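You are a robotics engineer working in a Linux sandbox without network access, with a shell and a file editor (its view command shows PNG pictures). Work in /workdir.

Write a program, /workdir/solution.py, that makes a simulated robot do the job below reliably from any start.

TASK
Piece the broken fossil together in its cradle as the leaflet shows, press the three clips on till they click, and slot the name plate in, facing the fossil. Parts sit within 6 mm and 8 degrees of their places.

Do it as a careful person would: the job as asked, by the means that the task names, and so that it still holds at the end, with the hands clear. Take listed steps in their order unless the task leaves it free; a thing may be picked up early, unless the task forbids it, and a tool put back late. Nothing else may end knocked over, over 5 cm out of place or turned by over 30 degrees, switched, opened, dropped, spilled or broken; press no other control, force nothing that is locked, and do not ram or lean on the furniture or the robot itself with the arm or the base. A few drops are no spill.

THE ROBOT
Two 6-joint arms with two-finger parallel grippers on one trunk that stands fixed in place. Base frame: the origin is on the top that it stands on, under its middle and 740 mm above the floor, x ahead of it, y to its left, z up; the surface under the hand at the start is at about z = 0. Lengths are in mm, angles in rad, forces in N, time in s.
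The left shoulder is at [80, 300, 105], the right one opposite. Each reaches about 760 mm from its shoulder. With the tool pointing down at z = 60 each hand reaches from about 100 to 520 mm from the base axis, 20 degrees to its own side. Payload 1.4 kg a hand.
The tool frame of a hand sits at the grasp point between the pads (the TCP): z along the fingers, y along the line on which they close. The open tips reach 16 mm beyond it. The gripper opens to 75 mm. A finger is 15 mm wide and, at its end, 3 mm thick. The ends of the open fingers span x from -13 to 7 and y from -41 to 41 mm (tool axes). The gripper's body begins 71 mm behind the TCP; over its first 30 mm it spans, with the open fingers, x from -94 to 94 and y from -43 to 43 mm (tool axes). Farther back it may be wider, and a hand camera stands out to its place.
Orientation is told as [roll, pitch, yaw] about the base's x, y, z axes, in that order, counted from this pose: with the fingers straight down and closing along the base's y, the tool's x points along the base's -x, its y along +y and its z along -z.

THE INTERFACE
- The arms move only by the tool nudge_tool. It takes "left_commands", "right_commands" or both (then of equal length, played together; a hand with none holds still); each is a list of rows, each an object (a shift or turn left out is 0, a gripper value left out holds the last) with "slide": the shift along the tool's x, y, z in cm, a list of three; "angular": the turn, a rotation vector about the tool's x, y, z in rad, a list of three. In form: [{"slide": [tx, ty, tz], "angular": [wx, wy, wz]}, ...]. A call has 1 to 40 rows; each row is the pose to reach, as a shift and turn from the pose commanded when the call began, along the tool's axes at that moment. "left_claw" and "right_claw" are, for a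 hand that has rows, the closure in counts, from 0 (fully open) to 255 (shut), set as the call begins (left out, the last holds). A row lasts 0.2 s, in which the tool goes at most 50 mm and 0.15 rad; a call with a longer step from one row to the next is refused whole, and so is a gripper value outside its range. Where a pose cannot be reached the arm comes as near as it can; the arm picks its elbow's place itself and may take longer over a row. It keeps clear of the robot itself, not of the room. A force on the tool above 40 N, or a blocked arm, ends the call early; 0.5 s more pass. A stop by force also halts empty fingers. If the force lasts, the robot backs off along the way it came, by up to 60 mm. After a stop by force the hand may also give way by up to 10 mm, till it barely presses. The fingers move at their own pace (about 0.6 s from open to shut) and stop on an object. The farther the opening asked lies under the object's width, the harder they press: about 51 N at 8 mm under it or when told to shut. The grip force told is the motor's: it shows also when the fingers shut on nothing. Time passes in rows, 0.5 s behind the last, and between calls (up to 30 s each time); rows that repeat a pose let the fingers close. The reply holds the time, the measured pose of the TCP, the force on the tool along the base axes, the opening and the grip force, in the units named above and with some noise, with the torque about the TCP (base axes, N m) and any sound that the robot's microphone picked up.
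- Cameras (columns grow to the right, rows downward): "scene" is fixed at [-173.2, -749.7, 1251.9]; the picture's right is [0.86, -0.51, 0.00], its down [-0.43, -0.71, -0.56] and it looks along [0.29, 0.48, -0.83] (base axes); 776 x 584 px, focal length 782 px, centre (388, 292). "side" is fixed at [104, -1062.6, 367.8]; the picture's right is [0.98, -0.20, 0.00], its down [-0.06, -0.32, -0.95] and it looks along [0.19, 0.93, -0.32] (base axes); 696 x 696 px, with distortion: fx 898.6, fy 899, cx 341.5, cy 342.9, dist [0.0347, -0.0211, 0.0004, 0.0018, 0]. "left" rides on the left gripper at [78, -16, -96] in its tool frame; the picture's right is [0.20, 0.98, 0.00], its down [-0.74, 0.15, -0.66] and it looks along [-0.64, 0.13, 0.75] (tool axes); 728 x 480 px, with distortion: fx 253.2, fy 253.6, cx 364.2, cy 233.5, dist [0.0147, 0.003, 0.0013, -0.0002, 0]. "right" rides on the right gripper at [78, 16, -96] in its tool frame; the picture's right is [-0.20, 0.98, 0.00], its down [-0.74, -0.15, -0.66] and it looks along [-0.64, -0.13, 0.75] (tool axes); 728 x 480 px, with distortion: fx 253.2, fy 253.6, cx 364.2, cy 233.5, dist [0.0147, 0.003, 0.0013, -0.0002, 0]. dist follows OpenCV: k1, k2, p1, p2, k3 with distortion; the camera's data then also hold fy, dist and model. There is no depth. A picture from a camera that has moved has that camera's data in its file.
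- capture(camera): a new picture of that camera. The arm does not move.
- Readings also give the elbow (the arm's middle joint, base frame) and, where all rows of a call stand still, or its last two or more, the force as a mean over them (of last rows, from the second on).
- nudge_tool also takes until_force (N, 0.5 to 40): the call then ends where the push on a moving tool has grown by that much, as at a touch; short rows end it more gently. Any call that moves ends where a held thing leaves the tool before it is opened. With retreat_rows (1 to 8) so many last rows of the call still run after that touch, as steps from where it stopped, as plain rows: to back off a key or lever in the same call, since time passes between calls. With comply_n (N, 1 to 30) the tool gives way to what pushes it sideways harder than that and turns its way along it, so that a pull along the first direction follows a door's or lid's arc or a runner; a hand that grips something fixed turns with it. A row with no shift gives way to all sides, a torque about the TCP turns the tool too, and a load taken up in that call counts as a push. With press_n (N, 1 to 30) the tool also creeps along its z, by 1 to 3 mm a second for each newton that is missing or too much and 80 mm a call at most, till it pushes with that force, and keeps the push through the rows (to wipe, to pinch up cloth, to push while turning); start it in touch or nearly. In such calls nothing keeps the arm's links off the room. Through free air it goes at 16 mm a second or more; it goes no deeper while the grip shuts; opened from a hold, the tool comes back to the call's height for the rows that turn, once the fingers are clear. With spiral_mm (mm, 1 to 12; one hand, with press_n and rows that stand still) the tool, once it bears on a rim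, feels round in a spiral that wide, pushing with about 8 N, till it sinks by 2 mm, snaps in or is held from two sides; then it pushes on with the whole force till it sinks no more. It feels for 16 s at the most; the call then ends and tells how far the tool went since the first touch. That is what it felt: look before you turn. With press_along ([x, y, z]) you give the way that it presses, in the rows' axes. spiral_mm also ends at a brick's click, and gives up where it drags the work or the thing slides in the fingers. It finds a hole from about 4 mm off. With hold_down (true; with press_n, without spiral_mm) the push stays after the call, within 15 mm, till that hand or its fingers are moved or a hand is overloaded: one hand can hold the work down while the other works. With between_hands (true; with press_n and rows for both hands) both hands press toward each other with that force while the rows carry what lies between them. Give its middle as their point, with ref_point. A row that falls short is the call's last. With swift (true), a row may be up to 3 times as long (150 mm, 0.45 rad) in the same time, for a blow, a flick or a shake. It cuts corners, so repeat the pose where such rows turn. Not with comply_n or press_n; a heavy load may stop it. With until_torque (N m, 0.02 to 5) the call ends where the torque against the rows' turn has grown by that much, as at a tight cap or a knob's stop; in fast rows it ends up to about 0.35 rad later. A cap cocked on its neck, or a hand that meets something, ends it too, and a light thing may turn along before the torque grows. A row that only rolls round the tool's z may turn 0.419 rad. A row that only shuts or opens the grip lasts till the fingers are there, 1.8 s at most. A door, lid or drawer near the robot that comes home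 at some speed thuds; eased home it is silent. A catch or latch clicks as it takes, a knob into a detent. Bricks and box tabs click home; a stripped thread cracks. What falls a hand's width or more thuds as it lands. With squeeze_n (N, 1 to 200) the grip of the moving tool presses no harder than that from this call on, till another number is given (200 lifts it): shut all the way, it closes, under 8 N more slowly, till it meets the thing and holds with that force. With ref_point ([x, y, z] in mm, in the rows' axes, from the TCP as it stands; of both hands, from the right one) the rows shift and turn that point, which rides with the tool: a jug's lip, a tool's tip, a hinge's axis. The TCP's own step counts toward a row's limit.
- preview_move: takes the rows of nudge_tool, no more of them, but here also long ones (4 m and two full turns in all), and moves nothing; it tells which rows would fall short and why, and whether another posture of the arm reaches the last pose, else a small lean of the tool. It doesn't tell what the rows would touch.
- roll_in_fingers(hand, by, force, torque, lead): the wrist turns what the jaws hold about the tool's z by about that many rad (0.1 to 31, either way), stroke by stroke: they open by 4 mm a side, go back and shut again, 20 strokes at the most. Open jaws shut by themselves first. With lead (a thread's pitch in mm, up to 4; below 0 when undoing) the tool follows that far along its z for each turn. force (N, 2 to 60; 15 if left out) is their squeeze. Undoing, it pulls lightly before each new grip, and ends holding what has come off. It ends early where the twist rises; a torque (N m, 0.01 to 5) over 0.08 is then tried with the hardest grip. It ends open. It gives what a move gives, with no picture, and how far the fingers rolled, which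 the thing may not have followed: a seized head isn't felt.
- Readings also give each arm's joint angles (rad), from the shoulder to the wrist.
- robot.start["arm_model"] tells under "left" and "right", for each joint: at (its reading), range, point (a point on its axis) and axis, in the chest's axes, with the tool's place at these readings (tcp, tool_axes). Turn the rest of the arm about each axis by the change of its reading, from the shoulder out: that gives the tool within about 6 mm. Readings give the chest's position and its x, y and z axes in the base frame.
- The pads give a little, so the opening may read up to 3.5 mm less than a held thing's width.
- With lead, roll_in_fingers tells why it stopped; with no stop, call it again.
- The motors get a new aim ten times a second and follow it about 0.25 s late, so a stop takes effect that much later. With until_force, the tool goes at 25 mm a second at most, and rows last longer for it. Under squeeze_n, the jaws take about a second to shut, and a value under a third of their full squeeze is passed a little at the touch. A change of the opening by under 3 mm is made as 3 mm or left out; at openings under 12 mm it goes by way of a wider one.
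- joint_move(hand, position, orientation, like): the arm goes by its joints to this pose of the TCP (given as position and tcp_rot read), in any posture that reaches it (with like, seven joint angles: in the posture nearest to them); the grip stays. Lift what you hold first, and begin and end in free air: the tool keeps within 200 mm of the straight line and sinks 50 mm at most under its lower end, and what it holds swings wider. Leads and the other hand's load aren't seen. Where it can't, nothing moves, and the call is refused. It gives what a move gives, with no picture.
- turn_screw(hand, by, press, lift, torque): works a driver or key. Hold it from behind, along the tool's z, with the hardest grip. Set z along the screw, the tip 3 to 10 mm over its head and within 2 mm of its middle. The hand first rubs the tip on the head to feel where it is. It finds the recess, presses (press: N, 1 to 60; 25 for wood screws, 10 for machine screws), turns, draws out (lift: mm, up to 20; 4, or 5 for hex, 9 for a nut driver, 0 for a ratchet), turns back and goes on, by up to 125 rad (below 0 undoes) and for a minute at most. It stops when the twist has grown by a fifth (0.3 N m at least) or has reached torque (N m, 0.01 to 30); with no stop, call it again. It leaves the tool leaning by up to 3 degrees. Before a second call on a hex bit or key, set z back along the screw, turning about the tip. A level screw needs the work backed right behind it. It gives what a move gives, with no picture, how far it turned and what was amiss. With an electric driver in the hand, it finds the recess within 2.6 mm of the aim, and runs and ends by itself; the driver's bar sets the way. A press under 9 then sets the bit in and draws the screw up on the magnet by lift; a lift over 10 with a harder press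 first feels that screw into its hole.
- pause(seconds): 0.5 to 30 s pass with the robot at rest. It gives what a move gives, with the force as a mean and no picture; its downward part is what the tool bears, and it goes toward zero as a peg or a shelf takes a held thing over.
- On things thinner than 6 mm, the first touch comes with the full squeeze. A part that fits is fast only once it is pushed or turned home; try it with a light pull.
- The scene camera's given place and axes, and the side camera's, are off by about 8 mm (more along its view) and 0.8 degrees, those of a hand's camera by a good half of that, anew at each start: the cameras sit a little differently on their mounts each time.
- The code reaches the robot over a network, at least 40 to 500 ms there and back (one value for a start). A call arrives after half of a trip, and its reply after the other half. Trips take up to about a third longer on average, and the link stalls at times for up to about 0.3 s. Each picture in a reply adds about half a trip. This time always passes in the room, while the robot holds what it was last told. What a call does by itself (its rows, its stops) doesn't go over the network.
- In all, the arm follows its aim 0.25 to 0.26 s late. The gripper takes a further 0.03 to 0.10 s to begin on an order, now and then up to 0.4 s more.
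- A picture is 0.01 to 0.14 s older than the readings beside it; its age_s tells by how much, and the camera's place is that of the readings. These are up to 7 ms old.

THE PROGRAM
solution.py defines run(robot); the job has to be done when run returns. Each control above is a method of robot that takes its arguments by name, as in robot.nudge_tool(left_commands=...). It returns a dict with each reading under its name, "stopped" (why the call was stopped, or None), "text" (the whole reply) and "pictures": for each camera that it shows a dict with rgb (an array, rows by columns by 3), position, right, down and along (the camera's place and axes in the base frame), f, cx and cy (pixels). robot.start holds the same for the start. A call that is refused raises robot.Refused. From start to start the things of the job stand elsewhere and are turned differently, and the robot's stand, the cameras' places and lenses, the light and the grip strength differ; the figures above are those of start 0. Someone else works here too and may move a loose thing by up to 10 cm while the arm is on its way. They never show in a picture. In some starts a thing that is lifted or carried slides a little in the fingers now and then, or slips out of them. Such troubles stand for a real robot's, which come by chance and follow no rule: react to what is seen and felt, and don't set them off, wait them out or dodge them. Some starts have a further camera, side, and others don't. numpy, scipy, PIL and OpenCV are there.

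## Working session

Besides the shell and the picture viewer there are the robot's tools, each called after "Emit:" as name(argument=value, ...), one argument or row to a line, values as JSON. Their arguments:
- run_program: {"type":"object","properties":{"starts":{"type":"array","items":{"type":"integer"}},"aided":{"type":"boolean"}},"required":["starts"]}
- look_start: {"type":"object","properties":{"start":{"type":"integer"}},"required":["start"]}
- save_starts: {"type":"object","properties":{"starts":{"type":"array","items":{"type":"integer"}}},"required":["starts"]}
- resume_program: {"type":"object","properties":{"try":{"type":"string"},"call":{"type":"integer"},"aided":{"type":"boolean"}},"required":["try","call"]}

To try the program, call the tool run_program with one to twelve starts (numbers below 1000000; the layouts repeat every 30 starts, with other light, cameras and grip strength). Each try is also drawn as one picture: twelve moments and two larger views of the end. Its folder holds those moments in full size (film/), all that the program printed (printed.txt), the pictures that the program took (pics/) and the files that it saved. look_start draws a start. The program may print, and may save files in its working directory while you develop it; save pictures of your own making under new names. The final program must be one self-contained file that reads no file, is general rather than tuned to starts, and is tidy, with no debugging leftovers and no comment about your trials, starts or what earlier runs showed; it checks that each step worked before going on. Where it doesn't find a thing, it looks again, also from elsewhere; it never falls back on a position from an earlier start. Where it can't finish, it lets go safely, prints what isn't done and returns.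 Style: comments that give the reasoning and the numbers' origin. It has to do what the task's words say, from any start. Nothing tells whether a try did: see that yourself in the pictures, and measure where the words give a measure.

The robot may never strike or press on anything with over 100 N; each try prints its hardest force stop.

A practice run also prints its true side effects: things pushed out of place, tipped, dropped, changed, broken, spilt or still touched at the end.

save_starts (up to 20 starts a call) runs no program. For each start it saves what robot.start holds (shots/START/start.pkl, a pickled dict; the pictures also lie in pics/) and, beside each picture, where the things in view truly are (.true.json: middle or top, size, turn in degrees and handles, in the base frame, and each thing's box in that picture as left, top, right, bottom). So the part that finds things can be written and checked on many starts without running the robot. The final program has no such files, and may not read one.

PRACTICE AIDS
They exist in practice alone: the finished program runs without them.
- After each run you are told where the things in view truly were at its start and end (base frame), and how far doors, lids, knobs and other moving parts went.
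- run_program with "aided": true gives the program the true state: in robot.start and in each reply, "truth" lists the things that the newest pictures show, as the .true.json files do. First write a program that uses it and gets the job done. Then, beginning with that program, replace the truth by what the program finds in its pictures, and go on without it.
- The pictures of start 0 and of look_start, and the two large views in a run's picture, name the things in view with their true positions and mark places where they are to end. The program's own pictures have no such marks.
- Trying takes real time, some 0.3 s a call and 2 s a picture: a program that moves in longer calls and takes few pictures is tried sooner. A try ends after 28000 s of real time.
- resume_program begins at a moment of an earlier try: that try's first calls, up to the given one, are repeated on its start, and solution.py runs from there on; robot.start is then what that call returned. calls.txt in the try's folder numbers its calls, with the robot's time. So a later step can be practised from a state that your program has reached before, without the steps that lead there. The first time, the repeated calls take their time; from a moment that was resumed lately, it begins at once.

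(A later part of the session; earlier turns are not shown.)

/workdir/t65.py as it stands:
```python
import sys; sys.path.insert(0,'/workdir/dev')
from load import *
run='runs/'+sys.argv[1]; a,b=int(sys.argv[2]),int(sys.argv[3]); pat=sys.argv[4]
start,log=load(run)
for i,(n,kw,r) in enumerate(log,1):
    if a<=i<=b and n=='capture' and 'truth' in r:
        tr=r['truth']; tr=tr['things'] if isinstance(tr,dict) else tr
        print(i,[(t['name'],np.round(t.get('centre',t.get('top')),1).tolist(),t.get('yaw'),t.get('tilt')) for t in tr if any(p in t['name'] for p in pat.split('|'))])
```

```bash
cd /workdir; ls; python t65.py 028_start104 200 499 'fossil piece' | tail -60
```

```text
armx.pkl
cr.pkl
cr.py
cr2.pkl
cr3.pkl
cr4.pkl
cr5.pkl
cr6.pkl
crfits.pkl
dev
dump.log
e1.py
e2.py
e3.py
fallen
fi.pkl
fi3.pkl
g.py
kin0.py
mont.py
o0.txt
o1.txt
o2.txt
o75.txt
pi.pkl
pi2.pkl
pics
runs
shots
sol_dev.py
solution.py
src
src_015
src_016
src_019
src_020
src_021
src_024
src_028
st.py
start0
states
t1.py
t10.py
t11.py
t12.py
t13.py
t14.py
t15.py
t16.py
t17.py
t18.py
t19.py
t2.py
t20.py
t21.py
t22.py
t23.py
t24.py
t25.py
t26.py
t27.py
t28.py
t29.py
t3.py
t30.py
t31.py
t32.py
t33.py
t34.py
t35.py
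t36.py
t37.py
t38.py
t39.py
t4.py
t40.py
t41.py
t42.py
t43.py
t44.py
t45.py
t46.py
t47.py
t48.py
t49.py
t5.py
t50.py
t51.py
t52.py
t53.py
t54.py
t55.py
t56.py
t57.py
t58.py
t6.py
t60.py
t61.py
t62.py
t63.py
t64.py
t65.py
t66.py
t67.py
t68.py
t69.py
t7.py
t70.py
t71.py
t72.py
t73.py
t74.py
t75.py
t76.py
t77.py
t78.py
t79.py
t8.py
t80.py
t81.py
t82.py
t83.py
t84.py
t85.py
t86.py
t87.py
t88.py
t89.py
t9.py
t90.py
tab.py
tab2.py
tex.npy
tq
tr
tru.py
v
zoom.py
291 [('fossil piece', [312.0, 76.0, 20.0], 66.0, 0), ('fossil piece', [358.0, -96.0, 37.0], -117.0, 0), ('fossil piece', [344.0, -122.0, 37.0], -117.0, 0), ('fossil piece', [330.0, -155.0, 39.0], -117.0, 10), ('fossil piece', [315.0, -177.0, 37.0], -117.0, 0), ('fossil piece', [301.0, -207.0, 37.0], -117.0, 0), ('fossil piece', [285.0, -235.0, 37.0], -117.0, 0), ('fossil piece', [274.0, -260.0, 37.0], -117.0, 0), ('fossil piece', [259.0, -287.0, 37.0], -117.0, 0)]
293 [('fossil piece', [312.0, 76.0, 20.0], 66.0, 0), ('fossil piece', [358.0, -96.0, 37.0], -117.0, 0), ('fossil piece', [344.0, -122.0, 37.0], -117.0, 0), ('fossil piece', [330.0, -155.0, 39.0], -117.0, 10), ('fossil piece', [315.0, -177.0, 37.0], -117.0, 0), ('fossil piece', [301.0, -207.0, 37.0], -117.0, 0), ('fossil piece', [285.0, -235.0, 37.0], -117.0, 0), ('fossil piece', [274.0, -260.0, 37.0], -117.0, 0), ('fossil piece', [259.0, -287.0, 37.0], -117.0, 0)]
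297 [('fossil piece', [312.0, 76.0, 20.0], 66.0, 0), ('fossil piece', [358.0, -96.0, 37.0], -117.0, 0), ('fossil piece', [344.0, -122.0, 37.0], -117.0, 0), ('fossil piece', [330.0, -155.0, 39.0], -117.0, 10), ('fossil piece', [315.0, -177.0, 37.0], -117.0, 0), ('fossil piece', [301.0, -207.0, 37.0], -117.0, 0), ('fossil piece', [285.0, -235.0, 37.0], -117.0, 0), ('fossil piece', [274.0, -260.0, 37.0], -117.0, 0), ('fossil piece', [259.0, -287.0, 37.0], -117.0, 0)]
301 [('fossil piece', [311.0, 76.0, 80.0], 66.0, 0), ('fossil piece', [358.0, -96.0, 37.0], -117.0, 0), ('fossil piece', [344.0, -122.0, 37.0], -117.0, 0), ('fossil piece', [330.0, -155.0, 39.0], -117.0, 10), ('fossil piece', [315.0, -177.0, 37.0], -117.0, 0), ('fossil piece', [301.0, -207.0, 37.0], -117.0, 0), ('fossil piece', [285.0, -235.0, 37.0], -117.0, 0), ('fossil piece', [274.0, -260.0, 37.0], -117.0, 0), ('fossil piece', [259.0, -287.0, 37.0], -117.0, 0)]
304 [('fossil piece', [370.0, -70.0, 84.0], -118.0, 3), ('fossil piece', [358.0, -96.0, 37.0], -117.0, 0), ('fossil piece', [344.0, -122.0, 37.0], -117.0, 0), ('fossil piece', [330.0, -155.0, 39.0], -117.0, 10), ('fossil piece', [315.0, -177.0, 37.0], -117.0, 0), ('fossil piece', [301.0, -207.0, 37.0], -117.0, 0), ('fossil piece', [285.0, -235.0, 37.0], -117.0, 0), ('fossil piece', [274.0, -260.0, 37.0], -117.0, 0), ('fossil piece', [259.0, -287.0, 37.0], -117.0, 0)]
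308 [('fossil piece', [374.0, -69.0, 68.0], -117.0, 2), ('fossil piece', [358.0, -96.0, 37.0], -117.0, 0), ('fossil piece', [344.0, -122.0, 37.0], -117.0, 0), ('fossil piece', [330.0, -155.0, 39.0], -117.0, 10), ('fossil piece', [315.0, -177.0, 37.0], -117.0, 0), ('fossil piece', [301.0, -207.0, 37.0], -117.0, 0), ('fossil piece', [285.0, -235.0, 37.0], -117.0, 0), ('fossil piece', [274.0, -260.0, 37.0], -117.0, 0), ('fossil piece', [259.0, -287.0, 37.0], -117.0, 0)]
312 [('fossil piece', [372.0, -70.0, 47.0], -117.0, 2), ('fossil piece', [358.0, -96.0, 37.0], -117.0, 0), ('fossil piece', [344.0, -122.0, 37.0], -117.0, 0), ('fossil piece', [330.0, -155.0, 39.0], -117.0, 10), ('fossil piece', [315.0, -177.0, 37.0], -117.0, 0), ('fossil piece', [301.0, -207.0, 37.0], -117.0, 0), ('fossil piece', [285.0, -235.0, 37.0], -117.0, 0), ('fossil piece', [274.0, -260.0, 37.0], -117.0, 0), ('fossil piece', [259.0, -287.0, 37.0], -117.0, 0)]
314 [('fossil piece', [371.0, -70.0, 38.0], -117.0, 2), ('fossil piece', [358.0, -96.0, 37.0], -117.0, 0), ('fossil piece', [344.0, -122.0, 37.0], -117.0, 0), ('fossil piece', [330.0, -155.0, 39.0], -117.0, 10), ('fossil piece', [315.0, -177.0, 37.0], -117.0, 0), ('fossil piece', [301.0, -207.0, 37.0], -117.0, 0), ('fossil piece', [285.0, -235.0, 37.0], -117.0, 0), ('fossil piece', [274.0, -260.0, 37.0], -117.0, 0), ('fossil piece', [259.0, -287.0, 37.0], -117.0, 0)]
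321 [('fossil piece', [370.0, -72.0, 37.0], -117.0, 0), ('fossil piece', [357.0, -96.0, 37.0], -118.0, 0), ('fossil piece', [344.0, -123.0, 37.0], -118.0, 0), ('fossil piece', [330.0, -155.0, 39.0], -117.0, 10), ('fossil piece', [315.0, -177.0, 37.0], -117.0, 0), ('fossil piece', [301.0, -207.0, 37.0], -117.0, 0), ('fossil piece', [285.0, -235.0, 37.0], -117.0, 0), ('fossil piece', [274.0, -260.0, 37.0], -117.0, 0), ('fossil piece', [259.0, -287.0, 37.0], -117.0, 0)]
324 [('fossil piece', [370.0, -72.0, 37.0], -117.0, 0), ('fossil piece', [357.0, -96.0, 37.0], -118.0, 0), ('fossil piece', [344.0, -123.0, 37.0], -118.0, 0), ('fossil piece', [330.0, -155.0, 39.0], -117.0, 10), ('fossil piece', [315.0, -177.0, 37.0], -117.0, 0), ('fossil piece', [301.0, -207.0, 37.0], -117.0, 0), ('fossil piece', [285.0, -235.0, 37.0], -117.0, 0), ('fossil piece', [274.0, -260.0, 37.0], -117.0, 0), ('fossil piece', [259.0, -287.0, 37.0], -117.0, 0)]
326 [('fossil piece', [370.0, -72.0, 37.0], -117.0, 0), ('fossil piece', [357.0, -96.0, 37.0], -118.0, 0), ('fossil piece', [344.0, -123.0, 37.0], -118.0, 0), ('fossil piece', [330.0, -155.0, 39.0], -117.0, 10), ('fossil piece', [315.0, -177.0, 37.0], -117.0, 0), ('fossil piece', [301.0, -207.0, 37.0], -117.0, 0), ('fossil piece', [285.0, -235.0, 37.0], -117.0, 0), ('fossil piece', [274.0, -260.0, 37.0], -117.0, 0), ('fossil piece', [259.0, -287.0, 37.0], -117.0, 0)]
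328 [('fossil piece', [370.0, -72.0, 37.0], -117.0, 0), ('fossil piece', [357.0, -96.0, 37.0], -118.0, 0), ('fossil piece', [344.0, -123.0, 37.0], -118.0, 0), ('fossil piece', [330.0, -155.0, 39.0], -117.0, 10), ('fossil piece', [315.0, -177.0, 37.0], -117.0, 0), ('fossil piece', [301.0, -207.0, 37.0], -117.0, 0), ('fossil piece', [285.0, -235.0, 37.0], -117.0, 0), ('fossil piece', [274.0, -260.0, 37.0], -117.0, 0), ('fossil piece', [259.0, -287.0, 37.0], -117.0, 0)]
330 [('fossil piece', [370.0, -72.0, 37.0], -117.0, 0), ('fossil piece', [357.0, -96.0, 37.0], -118.0, 0), ('fossil piece', [344.0, -123.0, 37.0], -118.0, 0), ('fossil piece', [330.0, -155.0, 39.0], -117.0, 10), ('fossil piece', [315.0, -177.0, 37.0], -117.0, 0), ('fossil piece', [301.0, -207.0, 37.0], -117.0, 0), ('fossil piece', [285.0, -235.0, 37.0], -117.0, 0), ('fossil piece', [274.0, -260.0, 37.0], -117.0, 0), ('fossil piece', [259.0, -287.0, 37.0], -117.0, 0)]
333 [('fossil piece', [370.0, -72.0, 37.0], -117.0, 0), ('fossil piece', [357.0, -96.0, 37.0], -118.0, 0), ('fossil piece', [344.0, -123.0, 37.0], -118.0, 0), ('fossil piece', [330.0, -155.0, 39.0], -117.0, 10), ('fossil piece', [315.0, -177.0, 37.0], -117.0, 0), ('fossil piece', [301.0, -207.0, 37.0], -117.0, 0), ('fossil piece', [285.0, -235.0, 37.0], -117.0, 0), ('fossil piece', [274.0, -260.0, 37.0], -117.0, 0), ('fossil piece', [259.0, -287.0, 37.0], -117.0, 0)]
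337 [('fossil piece', [370.0, -72.0, 37.0], -117.0, 0), ('fossil piece', [357.0, -96.0, 37.0], -118.0, 0), ('fossil piece', [344.0, -123.0, 37.0], -118.0, 0), ('fossil piece', [330.0, -155.0, 39.0], -117.0, 10), ('fossil piece', [315.0, -177.0, 37.0], -117.0, 0), ('fossil piece', [301.0, -207.0, 37.0], -117.0, 0), ('fossil piece', [285.0, -235.0, 37.0], -117.0, 0), ('fossil piece', [274.0, -260.0, 37.0], -117.0, 0), ('fossil piece', [259.0, -287.0, 37.0], -117.0, 0)]
340 [('fossil piece', [370.0, -72.0, 37.0], -117.0, 0), ('fossil piece', [357.0, -96.0, 37.0], -118.0, 0), ('fossil piece', [344.0, -123.0, 37.0], -118.0, 0), ('fossil piece', [330.0, -155.0, 39.0], -117.0, 10), ('fossil piece', [315.0, -177.0, 37.0], -117.0, 0), ('fossil piece', [301.0, -207.0, 37.0], -117.0, 0), ('fossil piece', [285.0, -235.0, 37.0], -117.0, 0), ('fossil piece', [274.0, -260.0, 37.0], -117.0, 0), ('fossil piece', [259.0, -287.0, 37.0], -117.0, 0)]
342 [('fossil piece', [370.0, -72.0, 37.0], -117.0, 0), ('fossil piece', [357.0, -96.0, 37.0], -118.0, 0), ('fossil piece', [344.0, -123.0, 37.0], -118.0, 0), ('fossil piece', [330.0, -155.0, 39.0], -117.0, 10), ('fossil piece', [315.0, -177.0, 37.0], -117.0, 0), ('fossil piece', [301.0, -207.0, 37.0], -117.0, 0), ('fossil piece', [285.0, -235.0, 37.0], -117.0, 0), ('fossil piece', [274.0, -260.0, 37.0], -117.0, 0), ('fossil piece', [259.0, -287.0, 37.0], -117.0, 0)]
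344 [('fossil piece', [370.0, -72.0, 37.0], -117.0, 0), ('fossil piece', [357.0, -96.0, 37.0], -118.0, 0), ('fossil piece', [344.0, -123.0, 37.0], -118.0, 0), ('fossil piece', [330.0, -155.0, 39.0], -117.0, 10), ('fossil piece', [315.0, -177.0, 37.0], -117.0, 0), ('fossil piece', [301.0, -207.0, 37.0], -117.0, 0), ('fossil piece', [285.0, -235.0, 37.0], -117.0, 0), ('fossil piece', [274.0, -260.0, 37.0], -117.0, 0), ('fossil piece', [259.0, -287.0, 37.0], -117.0, 0)]
349 [('fossil piece', [370.0, -72.0, 37.0], -117.0, 0), ('fossil piece', [357.0, -96.0, 37.0], -118.0, 0), ('fossil piece', [344.0, -123.0, 37.0], -118.0, 0), ('fossil piece', [330.0, -155.0, 39.0], -117.0, 10), ('fossil piece', [315.0, -177.0, 37.0], -117.0, 0), ('fossil piece', [301.0, -207.0, 37.0], -117.0, 0), ('fossil piece', [285.0, -235.0, 37.0], -117.0, 0), ('fossil piece', [274.0, -260.0, 37.0], -117.0, 0), ('fossil piece', [259.0, -287.0, 37.0], -117.0, 0)]
352 [('fossil piece', [370.0, -72.0, 37.0], -117.0, 0), ('fossil piece', [357.0, -96.0, 37.0], -118.0, 0), ('fossil piece', [344.0, -123.0, 37.0], -118.0, 0), ('fossil piece', [330.0, -155.0, 39.0], -117.0, 10), ('fossil piece', [315.0, -177.0, 37.0], -117.0, 0), ('fossil piece', [301.0, -207.0, 37.0], -117.0, 0), ('fossil piece', [285.0, -235.0, 37.0], -117.0, 0), ('fossil piece', [274.0, -260.0, 37.0], -117.0, 0), ('fossil piece', [259.0, -287.0, 37.0], -117.0, 0)]
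354 [('fossil piece', [370.0, -72.0, 37.0], -117.0, 0), ('fossil piece', [357.0, -96.0, 37.0], -118.0, 0), ('fossil piece', [344.0, -123.0, 37.0], -118.0, 0), ('fossil piece', [330.0, -155.0, 39.0], -117.0, 10), ('fossil piece', [315.0, -177.0, 37.0], -117.0, 0), ('fossil piece', [301.0, -207.0, 37.0], -117.0, 0), ('fossil piece', [285.0, -235.0, 37.0], -117.0, 0), ('fossil piece', [274.0, -260.0, 37.0], -117.0, 0), ('fossil piece', [259.0, -287.0, 37.0], -117.0, 0)]
361 [('fossil piece', [370.0, -72.0, 37.0], -117.0, 0), ('fossil piece', [357.0, -96.0, 37.0], -118.0, 0), ('fossil piece', [344.0, -123.0, 37.0], -118.0, 0), ('fossil piece', [330.0, -155.0, 39.0], -117.0, 10), ('fossil piece', [315.0, -177.0, 37.0], -117.0, 0), ('fossil piece', [301.0, -207.0, 37.0], -117.0, 0), ('fossil piece', [285.0, -235.0, 37.0], -117.0, 0), ('fossil piece', [274.0, -260.0, 37.0], -117.0, 0), ('fossil piece', [259.0, -287.0, 37.0], -117.0, 0)]
364 [('fossil piece', [370.0, -72.0, 37.0], -117.0, 0), ('fossil piece', [357.0, -96.0, 37.0], -118.0, 0), ('fossil piece', [344.0, -123.0, 37.0], -118.0, 0), ('fossil piece', [330.0, -155.0, 39.0], -117.0, 10), ('fossil piece', [315.0, -177.0, 37.0], -117.0, 0), ('fossil piece', [301.0, -207.0, 37.0], -117.0, 0), ('fossil piece', [285.0, -235.0, 37.0], -117.0, 0), ('fossil piece', [274.0, -260.0, 37.0], -117.0, 0), ('fossil piece', [259.0, -287.0, 37.0], -117.0, 0)]
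368 [('fossil piece', [370.0, -72.0, 37.0], -117.0, 0), ('fossil piece', [357.0, -96.0, 37.0], -118.0, 0), ('fossil piece', [344.0, -123.0, 37.0], -118.0, 0), ('fossil piece', [330.0, -155.0, 39.0], -117.0, 10), ('fossil piece', [315.0, -177.0, 37.0], -117.0, 0), ('fossil piece', [301.0, -207.0, 37.0], -117.0, 0), ('fossil piece', [285.0, -235.0, 37.0], -117.0, 0), ('fossil piece', [274.0, -260.0, 37.0], -117.0, 0), ('fossil piece', [259.0, -287.0, 37.0], -117.0, 0)]
371 [('fossil piece', [370.0, -72.0, 37.0], -117.0, 0), ('fossil piece', [357.0, -96.0, 37.0], -118.0, 0), ('fossil piece', [344.0, -123.0, 37.0], -118.0, 0), ('fossil piece', [330.0, -155.0, 39.0], -117.0, 10), ('fossil piece', [315.0, -177.0, 37.0], -117.0, 0), ('fossil piece', [301.0, -207.0, 37.0], -117.0, 0), ('fossil piece', [285.0, -235.0, 37.0], -117.0, 0), ('fossil piece', [274.0, -260.0, 37.0], -117.0, 0), ('fossil piece', [259.0, -287.0, 37.0], -117.0, 0)]
373 [('fossil piece', [370.0, -72.0, 37.0], -117.0, 0), ('fossil piece', [357.0, -96.0, 37.0], -118.0, 0), ('fossil piece', [344.0, -123.0, 37.0], -118.0, 0), ('fossil piece', [330.0, -155.0, 39.0], -117.0, 10), ('fossil piece', [315.0, -177.0, 37.0], -117.0, 0), ('fossil piece', [301.0, -207.0, 37.0], -117.0, 0), ('fossil piece', [285.0, -235.0, 37.0], -117.0, 0), ('fossil piece', [274.0, -260.0, 37.0], -117.0, 0), ('fossil piece', [259.0, -287.0, 37.0], -117.0, 0)]
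375 [('fossil piece', [370.0, -72.0, 37.0], -117.0, 0), ('fossil piece', [357.0, -96.0, 37.0], -118.0, 0), ('fossil piece', [344.0, -123.0, 37.0], -118.0, 0), ('fossil piece', [330.0, -155.0, 39.0], -117.0, 10), ('fossil piece', [315.0, -177.0, 37.0], -117.0, 0), ('fossil piece', [301.0, -207.0, 37.0], -117.0, 0), ('fossil piece', [285.0, -235.0, 37.0], -117.0, 0), ('fossil piece', [274.0, -260.0, 37.0], -117.0, 0), ('fossil piece', [259.0, -287.0, 37.0], -117.0, 0)]
377 [('fossil piece', [370.0, -72.0, 37.0], -117.0, 0), ('fossil piece', [357.0, -96.0, 37.0], -118.0, 0), ('fossil piece', [344.0, -123.0, 37.0], -118.0, 0), ('fossil piece', [330.0, -155.0, 39.0], -117.0, 10), ('fossil piece', [315.0, -177.0, 37.0], -117.0, 0), ('fossil piece', [301.0, -207.0, 37.0], -117.0, 0), ('fossil piece', [285.0, -235.0, 37.0], -117.0, 0), ('fossil piece', [274.0, -260.0, 37.0], -117.0, 0), ('fossil piece', [259.0, -287.0, 37.0], -117.0, 0)]
384 [('fossil piece', [370.0, -72.0, 37.0], -117.0, 0), ('fossil piece', [357.0, -96.0, 37.0], -118.0, 0), ('fossil piece', [344.0, -123.0, 37.0], -117.0, 0), ('fossil piece', [330.0, -155.0, 39.0], -117.0, 10), ('fossil piece', [315.0, -177.0, 37.0], -117.0, 0), ('fossil piece', [301.0, -207.0, 37.0], -117.0, 0), ('fossil piece', [285.0, -235.0, 37.0], -117.0, 0), ('fossil piece', [274.0, -260.0, 37.0], -117.0, 0), ('fossil piece', [259.0, -287.0, 37.0], -117.0, 0)]
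386 [('fossil piece', [370.0, -72.0, 37.0], -117.0, 0), ('fossil piece', [357.0, -96.0, 37.0], -118.0, 0), ('fossil piece', [344.0, -123.0, 37.0], -117.0, 0), ('fossil piece', [330.0, -155.0, 39.0], -117.0, 10), ('fossil piece', [315.0, -177.0, 37.0], -117.0, 0), ('fossil piece', [301.0, -207.0, 37.0], -117.0, 0), ('fossil piece', [285.0, -235.0, 37.0], -117.0, 0), ('fossil piece', [274.0, -260.0, 37.0], -117.0, 0), ('fossil piece', [259.0, -287.0, 37.0], -117.0, 0)]
390 [('fossil piece', [370.0, -72.0, 37.0], -117.0, 0), ('fossil piece', [357.0, -96.0, 37.0], -118.0, 0), ('fossil piece', [344.0, -123.0, 37.0], -117.0, 0), ('fossil piece', [330.0, -155.0, 39.0], -117.0, 10), ('fossil piece', [315.0, -177.0, 37.0], -117.0, 0), ('fossil piece', [301.0, -207.0, 37.0], -117.0, 0), ('fossil piece', [285.0, -235.0, 37.0], -117.0, 0), ('fossil piece', [274.0, -260.0, 37.0], -117.0, 0), ('fossil piece', [259.0, -287.0, 37.0], -117.0, 0)]
392 [('fossil piece', [370.0, -72.0, 37.0], -117.0, 0), ('fossil piece', [357.0, -96.0, 37.0], -118.0, 0), ('fossil piece', [344.0, -123.0, 37.0], -117.0, 0), ('fossil piece', [330.0, -155.0, 39.0], -117.0, 10), ('fossil piece', [315.0, -177.0, 37.0], -117.0, 0), ('fossil piece', [301.0, -207.0, 37.0], -117.0, 0), ('fossil piece', [285.0, -235.0, 37.0], -117.0, 0), ('fossil piece', [274.0, -260.0, 37.0], -117.0, 0), ('fossil piece', [259.0, -287.0, 37.0], -117.0, 0)]
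394 [('fossil piece', [370.0, -72.0, 37.0], -117.0, 0), ('fossil piece', [357.0, -96.0, 37.0], -118.0, 0), ('fossil piece', [344.0, -123.0, 37.0], -117.0, 0), ('fossil piece', [330.0, -155.0, 39.0], -117.0, 10), ('fossil piece', [315.0, -177.0, 37.0], -117.0, 0), ('fossil piece', [301.0, -207.0, 37.0], -117.0, 0), ('fossil piece', [285.0, -235.0, 37.0], -117.0, 0), ('fossil piece', [274.0, -260.0, 37.0], -117.0, 0), ('fossil piece', [259.0, -287.0, 37.0], -117.0, 0)]
396 [('fossil piece', [370.0, -72.0, 37.0], -117.0, 0), ('fossil piece', [357.0, -96.0, 37.0], -118.0, 0), ('fossil piece', [344.0, -123.0, 37.0], -117.0, 0), ('fossil piece', [330.0, -155.0, 39.0], -117.0, 10), ('fossil piece', [315.0, -177.0, 37.0], -117.0, 0), ('fossil piece', [301.0, -207.0, 37.0], -117.0, 0), ('fossil piece', [285.0, -235.0, 37.0], -117.0, 0), ('fossil piece', [274.0, -260.0, 37.0], -117.0, 0), ('fossil piece', [259.0, -287.0, 37.0], -117.0, 0)]
402 [('fossil piece', [370.0, -72.0, 37.0], -117.0, 0), ('fossil piece', [357.0, -96.0, 37.0], -118.0, 0), ('fossil piece', [344.0, -123.0, 37.0], -117.0, 0), ('fossil piece', [330.0, -155.0, 39.0], -117.0, 10), ('fossil piece', [315.0, -177.0, 37.0], -117.0, 0), ('fossil piece', [301.0, -207.0, 37.0], -117.0, 0), ('fossil piece', [285.0, -235.0, 37.0], -117.0, 0), ('fossil piece', [274.0, -260.0, 37.0], -117.0, 0), ('fossil piece', [259.0, -287.0, 37.0], -117.0, 0)]
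405 [('fossil piece', [370.0, -72.0, 37.0], -117.0, 0), ('fossil piece', [357.0, -96.0, 37.0], -118.0, 0), ('fossil piece', [344.0, -123.0, 37.0], -117.0, 0), ('fossil piece', [330.0, -155.0, 39.0], -117.0, 10), ('fossil piece', [315.0, -177.0, 37.0], -117.0, 0), ('fossil piece', [301.0, -207.0, 37.0], -117.0, 0), ('fossil piece', [285.0, -235.0, 37.0], -117.0, 0), ('fossil piece', [274.0, -260.0, 37.0], -117.0, 0), ('fossil piece', [259.0, -287.0, 37.0], -117.0, 0)]
409 [('fossil piece', [370.0, -72.0, 37.0], -117.0, 0), ('fossil piece', [357.0, -96.0, 37.0], -118.0, 0), ('fossil piece', [344.0, -123.0, 37.0], -117.0, 0), ('fossil piece', [330.0, -155.0, 39.0], -117.0, 10), ('fossil piece', [315.0, -177.0, 37.0], -117.0, 0), ('fossil piece', [301.0, -207.0, 37.0], -117.0, 0), ('fossil piece', [285.0, -235.0, 37.0], -117.0, 0), ('fossil piece', [274.0, -260.0, 37.0], -117.0, 0), ('fossil piece', [259.0, -287.0, 37.0], -117.0, 0)]
413 [('fossil piece', [370.0, -72.0, 37.0], -117.0, 0), ('fossil piece', [357.0, -96.0, 37.0], -118.0, 0), ('fossil piece', [344.0, -123.0, 37.0], -117.0, 0), ('fossil piece', [330.0, -155.0, 39.0], -117.0, 10), ('fossil piece', [315.0, -177.0, 37.0], -117.0, 0), ('fossil piece', [301.0, -207.0, 37.0], -117.0, 0), ('fossil piece', [285.0, -235.0, 37.0], -117.0, 0), ('fossil piece', [274.0, -260.0, 37.0], -117.0, 0), ('fossil piece', [259.0, -287.0, 37.0], -117.0, 0)]
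415 [('fossil piece', [370.0, -72.0, 37.0], -117.0, 0), ('fossil piece', [357.0, -96.0, 37.0], -118.0, 0), ('fossil piece', [344.0, -123.0, 37.0], -117.0, 0), ('fossil piece', [330.0, -155.0, 39.0], -117.0, 10), ('fossil piece', [315.0, -177.0, 37.0], -117.0, 0), ('fossil piece', [301.0, -207.0, 37.0], -117.0, 0), ('fossil piece', [285.0, -235.0, 37.0], -117.0, 0), ('fossil piece', [274.0, -260.0, 37.0], -117.0, 0), ('fossil piece', [259.0, -287.0, 37.0], -117.0, 0)]
423 [('fossil piece', [370.0, -72.0, 37.0], -117.0, 0), ('fossil piece', [357.0, -96.0, 37.0], -118.0, 0), ('fossil piece', [344.0, -123.0, 37.0], -117.0, 0), ('fossil piece', [329.0, -155.0, 39.0], -117.0, 10), ('fossil piece', [315.0, -177.0, 37.0], -117.0, 0), ('fossil piece', [301.0, -207.0, 37.0], -117.0, 0), ('fossil piece', [285.0, -235.0, 37.0], -117.0, 0), ('fossil piece', [274.0, -260.0, 37.0], -117.0, 0), ('fossil piece', [259.0, -287.0, 37.0], -117.0, 0)]
425 [('fossil piece', [370.0, -72.0, 37.0], -117.0, 0), ('fossil piece', [357.0, -96.0, 37.0], -118.0, 0), ('fossil piece', [344.0, -123.0, 37.0], -117.0, 0), ('fossil piece', [329.0, -155.0, 39.0], -117.0, 10), ('fossil piece', [315.0, -177.0, 37.0], -117.0, 0), ('fossil piece', [301.0, -207.0, 37.0], -117.0, 0), ('fossil piece', [285.0, -235.0, 37.0], -117.0, 0), ('fossil piece', [274.0, -260.0, 37.0], -117.0, 0), ('fossil piece', [259.0, -287.0, 37.0], -117.0, 0)]
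429 [('fossil piece', [370.0, -72.0, 37.0], -117.0, 0), ('fossil piece', [357.0, -96.0, 37.0], -118.0, 0), ('fossil piece', [344.0, -123.0, 37.0], -117.0, 0), ('fossil piece', [329.0, -155.0, 39.0], -117.0, 10), ('fossil piece', [315.0, -177.0, 37.0], -117.0, 0), ('fossil piece', [301.0, -207.0, 37.0], -117.0, 0), ('fossil piece', [285.0, -235.0, 37.0], -117.0, 0), ('fossil piece', [274.0, -260.0, 37.0], -117.0, 0), ('fossil piece', [259.0, -287.0, 37.0], -117.0, 0)]
432 [('fossil piece', [370.0, -72.0, 37.0], -117.0, 0), ('fossil piece', [357.0, -96.0, 37.0], -118.0, 0), ('fossil piece', [344.0, -123.0, 37.0], -117.0, 0), ('fossil piece', [329.0, -155.0, 39.0], -117.0, 10), ('fossil piece', [315.0, -177.0, 37.0], -117.0, 0), ('fossil piece', [301.0, -207.0, 37.0], -117.0, 0), ('fossil piece', [285.0, -235.0, 37.0], -117.0, 0), ('fossil piece', [274.0, -260.0, 37.0], -117.0, 0), ('fossil piece', [259.0, -287.0, 37.0], -117.0, 0)]
435 [('fossil piece', [370.0, -72.0, 37.0], -117.0, 0), ('fossil piece', [357.0, -96.0, 37.0], -118.0, 0), ('fossil piece', [344.0, -123.0, 37.0], -117.0, 0), ('fossil piece', [329.0, -155.0, 39.0], -117.0, 10), ('fossil piece', [315.0, -177.0, 37.0], -117.0, 0), ('fossil piece', [301.0, -207.0, 37.0], -117.0, 0), ('fossil piece', [285.0, -235.0, 37.0], -117.0, 0), ('fossil piece', [274.0, -260.0, 37.0], -117.0, 0), ('fossil piece', [259.0, -287.0, 37.0], -117.0, 0)]
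437 [('fossil piece', [370.0, -72.0, 37.0], -117.0, 0), ('fossil piece', [357.0, -96.0, 37.0], -118.0, 0), ('fossil piece', [344.0, -123.0, 37.0], -117.0, 0), ('fossil piece', [329.0, -155.0, 39.0], -117.0, 10), ('fossil piece', [315.0, -177.0, 37.0], -117.0, 0), ('fossil piece', [301.0, -207.0, 37.0], -117.0, 0), ('fossil piece', [285.0, -235.0, 37.0], -117.0, 0), ('fossil piece', [274.0, -260.0, 37.0], -117.0, 0), ('fossil piece', [259.0, -287.0, 37.0], -117.0, 0)]
439 [('fossil piece', [370.0, -72.0, 37.0], -117.0, 0), ('fossil piece', [357.0, -96.0, 37.0], -118.0, 0), ('fossil piece', [344.0, -123.0, 37.0], -117.0, 0), ('fossil piece', [329.0, -155.0, 39.0], -117.0, 10), ('fossil piece', [315.0, -177.0, 37.0], -117.0, 0), ('fossil piece', [301.0, -207.0, 37.0], -117.0, 0), ('fossil piece', [285.0, -235.0, 37.0], -117.0, 0), ('fossil piece', [274.0, -260.0, 37.0], -117.0, 0), ('fossil piece', [259.0, -287.0, 37.0], -117.0, 0)]
448 [('fossil piece', [370.0, -72.0, 37.0], -117.0, 0), ('fossil piece', [357.0, -96.0, 37.0], -118.0, 0), ('fossil piece', [344.0, -123.0, 37.0], -117.0, 0), ('fossil piece', [329.0, -155.0, 39.0], -117.0, 10), ('fossil piece', [315.0, -177.0, 37.0], -117.0, 0), ('fossil piece', [301.0, -207.0, 37.0], -117.0, 0), ('fossil piece', [285.0, -235.0, 37.0], -117.0, 0), ('fossil piece', [274.0, -260.0, 37.0], -117.0, 0), ('fossil piece', [259.0, -287.0, 37.0], -117.0, 0)]
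450 [('fossil piece', [370.0, -72.0, 37.0], -117.0, 0), ('fossil piece', [357.0, -96.0, 37.0], -118.0, 0), ('fossil piece', [344.0, -123.0, 37.0], -117.0, 0), ('fossil piece', [329.0, -155.0, 39.0], -117.0, 10), ('fossil piece', [315.0, -177.0, 37.0], -117.0, 0), ('fossil piece', [301.0, -207.0, 37.0], -117.0, 0), ('fossil piece', [285.0, -235.0, 37.0], -117.0, 0), ('fossil piece', [274.0, -260.0, 37.0], -117.0, 0), ('fossil piece', [259.0, -287.0, 37.0], -117.0, 0)]
454 [('fossil piece', [370.0, -72.0, 37.0], -117.0, 0), ('fossil piece', [357.0, -96.0, 37.0], -118.0, 0), ('fossil piece', [344.0, -123.0, 37.0], -117.0, 0), ('fossil piece', [329.0, -155.0, 39.0], -117.0, 10), ('fossil piece', [315.0, -177.0, 37.0], -117.0, 0), ('fossil piece', [301.0, -207.0, 37.0], -117.0, 0), ('fossil piece', [285.0, -235.0, 37.0], -117.0, 0), ('fossil piece', [274.0, -260.0, 37.0], -117.0, 0), ('fossil piece', [259.0, -287.0, 37.0], -117.0, 0)]
457 [('fossil piece', [370.0, -72.0, 37.0], -117.0, 0), ('fossil piece', [357.0, -96.0, 37.0], -118.0, 0), ('fossil piece', [344.0, -123.0, 37.0], -117.0, 0), ('fossil piece', [329.0, -155.0, 39.0], -117.0, 10), ('fossil piece', [315.0, -177.0, 37.0], -117.0, 0), ('fossil piece', [301.0, -207.0, 37.0], -117.0, 0), ('fossil piece', [285.0, -235.0, 37.0], -117.0, 0), ('fossil piece', [274.0, -260.0, 37.0], -117.0, 0), ('fossil piece', [259.0, -287.0, 37.0], -117.0, 0)]
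460 [('fossil piece', [370.0, -72.0, 37.0], -117.0, 0), ('fossil piece', [357.0, -96.0, 37.0], -118.0, 0), ('fossil piece', [344.0, -123.0, 37.0], -117.0, 0), ('fossil piece', [329.0, -155.0, 39.0], -117.0, 10), ('fossil piece', [315.0, -177.0, 37.0], -117.0, 0), ('fossil piece', [301.0, -207.0, 37.0], -117.0, 0), ('fossil piece', [285.0, -235.0, 37.0], -117.0, 0), ('fossil piece', [274.0, -260.0, 37.0], -117.0, 0), ('fossil piece', [259.0, -287.0, 37.0], -117.0, 0)]
462 [('fossil piece', [370.0, -72.0, 37.0], -117.0, 0), ('fossil piece', [357.0, -96.0, 37.0], -118.0, 0), ('fossil piece', [344.0, -123.0, 37.0], -117.0, 0), ('fossil piece', [329.0, -155.0, 39.0], -117.0, 10), ('fossil piece', [315.0, -177.0, 37.0], -117.0, 0), ('fossil piece', [301.0, -207.0, 37.0], -117.0, 0), ('fossil piece', [285.0, -235.0, 37.0], -117.0, 0), ('fossil piece', [274.0, -260.0, 37.0], -117.0, 0), ('fossil piece', [259.0, -287.0, 37.0], -117.0, 0)]
473 [('fossil piece', [370.0, -72.0, 37.0], -117.0, 0), ('fossil piece', [357.0, -96.0, 37.0], -118.0, 0), ('fossil piece', [344.0, -123.0, 37.0], -117.0, 0), ('fossil piece', [329.0, -155.0, 39.0], -117.0, 10), ('fossil piece', [315.0, -177.0, 37.0], -117.0, 0), ('fossil piece', [301.0, -207.0, 37.0], -117.0, 0), ('fossil piece', [285.0, -235.0, 37.0], -117.0, 0), ('fossil piece', [274.0, -260.0, 37.0], -117.0, 0), ('fossil piece', [259.0, -287.0, 37.0], -117.0, 0)]
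476 [('fossil piece', [370.0, -72.0, 37.0], -117.0, 0), ('fossil piece', [357.0, -96.0, 37.0], -118.0, 0), ('fossil piece', [344.0, -123.0, 37.0], -117.0, 0), ('fossil piece', [329.0, -155.0, 39.0], -117.0, 10), ('fossil piece', [315.0, -177.0, 37.0], -117.0, 0), ('fossil piece', [301.0, -207.0, 37.0], -117.0, 0), ('fossil piece', [285.0, -235.0, 37.0], -117.0, 0), ('fossil piece', [274.0, -260.0, 37.0], -117.0, 0), ('fossil piece', [259.0, -287.0, 37.0], -117.0, 0)]
478 [('fossil piece', [370.0, -72.0, 37.0], -117.0, 0), ('fossil piece', [357.0, -96.0, 37.0], -118.0, 0), ('fossil piece', [344.0, -123.0, 37.0], -117.0, 0), ('fossil piece', [329.0, -155.0, 39.0], -117.0, 10), ('fossil piece', [315.0, -177.0, 37.0], -117.0, 0), ('fossil piece', [301.0, -207.0, 37.0], -117.0, 0), ('fossil piece', [285.0, -235.0, 37.0], -117.0, 0), ('fossil piece', [274.0, -260.0, 37.0], -117.0, 0), ('fossil piece', [259.0, -287.0, 37.0], -117.0, 0)]
482 [('fossil piece', [370.0, -72.0, 37.0], -117.0, 0), ('fossil piece', [357.0, -96.0, 37.0], -118.0, 0), ('fossil piece', [344.0, -123.0, 37.0], -117.0, 0), ('fossil piece', [329.0, -155.0, 39.0], -117.0, 10), ('fossil piece', [315.0, -177.0, 37.0], -117.0, 0), ('fossil piece', [301.0, -207.0, 37.0], -117.0, 0), ('fossil piece', [285.0, -235.0, 37.0], -117.0, 0), ('fossil piece', [274.0, -260.0, 37.0], -117.0, 0), ('fossil piece', [259.0, -287.0, 37.0], -117.0, 0)]
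485 [('fossil piece', [370.0, -72.0, 37.0], -117.0, 0), ('fossil piece', [357.0, -96.0, 37.0], -118.0, 0), ('fossil piece', [344.0, -123.0, 37.0], -117.0, 0), ('fossil piece', [329.0, -155.0, 39.0], -117.0, 10), ('fossil piece', [315.0, -177.0, 37.0], -117.0, 0), ('fossil piece', [301.0, -207.0, 37.0], -117.0, 0), ('fossil piece', [285.0, -235.0, 37.0], -117.0, 0), ('fossil piece', [274.0, -260.0, 37.0], -117.0, 0), ('fossil piece', [259.0, -287.0, 37.0], -117.0, 0)]
487 [('fossil piece', [370.0, -72.0, 37.0], -117.0, 0), ('fossil piece', [357.0, -96.0, 37.0], -118.0, 0), ('fossil piece', [344.0, -123.0, 37.0], -117.0, 0), ('fossil piece', [329.0, -155.0, 39.0], -117.0, 10), ('fossil piece', [315.0, -177.0, 37.0], -117.0, 0), ('fossil piece', [301.0, -207.0, 37.0], -117.0, 0), ('fossil piece', [285.0, -235.0, 37.0], -117.0, 0), ('fossil piece', [274.0, -260.0, 37.0], -117.0, 0), ('fossil piece', [259.0, -287.0, 37.0], -117.0, 0)]
496 [('fossil piece', [370.0, -72.0, 37.0], -117.0, 0), ('fossil piece', [357.0, -96.0, 37.0], -118.0, 0), ('fossil piece', [344.0, -123.0, 37.0], -117.0, 0), ('fossil piece', [329.0, -155.0, 39.0], -117.0, 10), ('fossil piece', [315.0, -177.0, 37.0], -117.0, 0), ('fossil piece', [301.0, -207.0, 37.0], -117.0, 0), ('fossil piece', [285.0, -235.0, 37.0], -117.0, 0), ('fossil piece', [274.0, -260.0, 37.0], -117.0, 0), ('fossil piece', [259.0, -287.0, 37.0], -117.0, 0)]
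498 [('fossil piece', [370.0, -72.0, 37.0], -117.0, 0), ('fossil piece', [357.0, -96.0, 37.0], -118.0, 0), ('fossil piece', [344.0, -123.0, 37.0], -117.0, 0), ('fossil piece', [329.0, -155.0, 39.0], -117.0, 10), ('fossil piece', [315.0, -177.0, 37.0], -117.0, 0), ('fossil piece', [301.0, -207.0, 37.0], -117.0, 0), ('fossil piece', [285.0, -235.0, 37.0], -117.0, 0), ('fossil piece', [274.0, -260.0, 37.0], -117.0, 0), ('fossil piece', [259.0, -287.0, 37.0], -117.0, 0)]
```

```bash
cd /workdir; ./tq 028_start104 185 250 'hop|HOME|shows|laid|slide|way' | cut -c1-220 | head -70; cat runs/028_start104/printed.txt | head -40
```

```text
185 shows piece 4 True 0.78 L728 [-0.1 0.1 0.0][1.2 0.7 -0.2]
186 hop [0.3 0.3 -0.0][-0.7 0.3 0.3] F [-0.3 0.6 0.8]
187 shows piece 4 True 0.78 L722 [0.1 0.1 0.0][0.9 0.8 -0.6]
188 slide [1.8 -0.2 0.8]
189 slide [2.0 -0.7 0.4]
189 laid [-0.0 -0.1 0.2][2.0 -0.7 0.4]
193 shows piece 5 True 0.76 L505 [-0.6 0.0 -0.2][0.1 -0.3 0.3]
193 HOME piece 5 True [0.0 0.0 0.0][2.0 0.0 -0.0]
193 ==== INSTALL piece 6 t=391
193 HOME piece 6 False [-0.7 1.8 133.2][-120.9 -169.8 -15.8]
193 STEP (home, left, 1.8, [0.15 0.00 -0.99], [-4.8 0.0 24.3], [319 -143 26], tilt 0, d, 0)
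201 grasp off [-0.2 0.0 0.1][0.7 -0.0 -0.9] width 32.0 of 32.3
203 STEP (home, left, 1.3, [0.15 -0.01 -0.99], [-4.7 0.2 25.2], [319 -143 26], tilt 0, d, 0)
206 shows piece 5 True 0.85 L620 [-0.3 -0.0 0.2][-0.0 -0.5 -0.7]
210 shows piece 5 True 0.84 L687 [-0.3 -0.0 0.2][0.3 -0.7 -0.5]
210 PRINT something is in the piece 6s way.
210 STEP (home, left, 3.3, [0.15 -0.01 -0.99], [-4.7 0.2 25.2], [319 -143 26], tilt 0, d, 0)
213 shows piece 5 True 0.82 L614 [-0.2 0.0 0.2][0.2 -0.6 -0.9]
216 shows piece 5 True 0.84 L692 [-0.4 -0.1 0.2][0.0 -0.6 -0.6]
218 shows piece 5 True 0.84 L770 [-0.4 -0.2 0.3][-0.1 -0.7 -0.2]
219 hop [0.2 -0.3 0.0][1.3 -0.2 0.5] F [2.5 -1.0 0.2]
220 shows piece 5 True 0.81 L820 [0.1 0.0 0.1][0.2 -0.7 0.3]
221 slide [2.6 1.6 5.1]
222 slide [2.5 1.6 4.9]
222 laid [0.5 -0.3 -0.0][2.5 1.6 4.9]
226 shows piece 6 True 0.77 L465 [1.1 -0.0 1.3][-0.4 -0.1 -0.4]
226 HOME piece 6 True [0.0 0.0 0.0][2.5 0.0 0.0]
226 ==== INSTALL piece 7 t=457
226 HOME piece 7 False [0.0 0.1 107.3][-305.0 -86.2 -17.0]
226 STEP (home, left, 2.1, [0.43 0.00 -0.90], [-5.6 0.0 24.6], [334 -116 26], tilt 0, d, 0)
233 grasp off [0.0 0.1 -0.1][0.1 -0.1 -0.5] width 29.4 of 29.8
235 STEP (home, left, 0.4, [0.44 0.01 -0.90], [-6.2 -0.3 24.8], [334 -116 26], tilt 0, d, 0)
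238 shows piece 6 True 0.57 L145 [0.0 0.1 0.5][2.1 -0.7 0.0]
240 shows piece 6 None 0.00 L36 [0.0 0.0 0.0][0.0 0.0 0.0]
244 shows piece 6 None 0.38 L67 [0.1 -0.1 0.4][-3.2 0.2 1.1]
245 hop [0.1 -0.2 -0.1][0.1 -0.5 0.3] F [1.5 -2.5 0.4]
246 shows piece 6 True 0.53 L163 [-0.1 0.1 1.1][-2.1 0.3 -0.5]
247 slide [0.1 -0.3 0.5]
248 slide [3.4 -0.6 0.3]
249 slide [3.2 -0.5 0.2]
249 laid [0.2 -0.1 0.1][3.2 -0.5 0.2]
43 Trying again: the piece 1 from the wide end slipped out.
210 Trying again: something is in the piece 6 from the wide end's way.
288 Trying again: the piece 9 from the wide end slipped out.
473 Trying again: the cradle is not where it was.
499 The fossil is mounted.
```

```bash
cd /workdir; python t65.py 028_start104 200 252 'fossil piece' | python -c "
import sys,ast
for l in sys.stdin:
    n,r=l.split(' ',1); r=ast.literal_eval(r)
    print(n,[x[1:] for x in r if abs(x[1][0]-325)<30 and abs(x[1][1]+155)<45])
"; wc -l src/*.py; grep -n '^def \|^class \|    def ' src/h_job.py
```

```text
203 [([316.0, -176.0, 37.0], -117.0, 0)]
206 [([327.0, -151.0, 83.0], -118.0, 4), ([316.0, -176.0, 37.0], -117.0, 0)]
210 [([331.0, -149.0, 67.0], -117.0, 2), ([316.0, -176.0, 37.0], -117.0, 0)]
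213 [([332.0, -151.0, 86.0], -117.0, 4), ([316.0, -176.0, 37.0], -117.0, 0)]
216 [([330.0, -150.0, 65.0], -117.0, 2), ([316.0, -176.0, 37.0], -117.0, 0)]
218 [([329.0, -151.0, 45.0], -117.0, 2), ([316.0, -176.0, 37.0], -117.0, 0)]
220 [([329.0, -152.0, 37.0], -117.0, 1), ([316.0, -176.0, 37.0], -117.0, 0)]
226 [([330.0, -155.0, 40.0], -117.0, 10), ([315.0, -177.0, 37.0], -117.0, 0)]
228 [([330.0, -155.0, 40.0], -117.0, 10), ([315.0, -177.0, 37.0], -117.0, 0)]
231 [([330.0, -155.0, 40.0], -117.0, 10), ([315.0, -177.0, 37.0], -117.0, 0)]
235 [([330.0, -155.0, 40.0], -117.0, 10), ([315.0, -177.0, 37.0], -117.0, 0)]
238 [([347.0, -116.0, 85.0], -117.0, 2), ([330.0, -155.0, 40.0], -117.0, 10), ([315.0, -177.0, 37.0], -117.0, 0)]
240 [([343.0, -119.0, 63.0], -118.0, 0), ([330.0, -155.0, 40.0], -117.0, 10), ([315.0, -177.0, 37.0], -117.0, 0)]
244 [([345.0, -118.0, 44.0], -118.0, 1), ([330.0, -155.0, 40.0], -117.0, 10), ([315.0, -177.0, 37.0], -117.0, 0)]
246 [([346.0, -119.0, 37.0], -118.0, 0), ([330.0, -155.0, 40.0], -117.0, 10), ([315.0, -177.0, 37.0], -117.0, 0)]
   164 src/a_geometry.py
   209 src/b_shapes.py
   185 src/c_vision.py
   161 src/d_state.py
   586 src/e_scene.py
   351 src/f_planning.py
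   112 src/g_motion.py
   541 src/h_job.py
  2309 total
22:class Job:
23:    def __init__(self, robot):
38:    def look_at(self, place, axis=None, choice=0):
50:    def find_in(self, views):
59:    def survey(self):
74:    def search_at(self, part, place, again=True):
93:    def find(self, thing):
119:    def follow_ground(self, view, place):
126:    def follow_around(self, view, place, but):
135:    def see_held(self, view, part):
143:    def follow_held(self, view, part):
149:    def posture(self, arm, T, height, lean, pivot=None):
155:    def hover(self, arm, T, lean, opening=None):
162:    def grasp(self, arm, part, grip):
182:    def release(self, arm, part):
192:    def pick(self, part, hold):
220:    def set_down(self, part, T):
240:    def lower(self, part, T):
247:    def put_aside(self, part):
253:    def pass_over(self, part, step):
275:    def offset(self, part, place):
280:    def is_home(self, part):
285:    def watch(self, part):
300:    def free_span(self, piece):
310:    def aim(self, part, place, height, aside=(0, 0)):
315:    def enter(self, part, place):
333:    def holds_fast(self, part, place, sunk):
339:    def mend_depth(self, clip, rise):
345:    def approach(self, part, place, height):
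351:    def lay_in(self, piece, place):
368:    def seat(self, plate, place):
382:    def press_on(self, clip, place):
394:    def push_in(self, part, place):
406:    def insert(self, part, goal):
425:    def inspect(self, parts):
454:    def carry_on(self, part):
480:    def advance(self, part):
500:    def work(self):
518:    def wind_up(self, arm):
529:    def run(self):
540:def run(robot):
```

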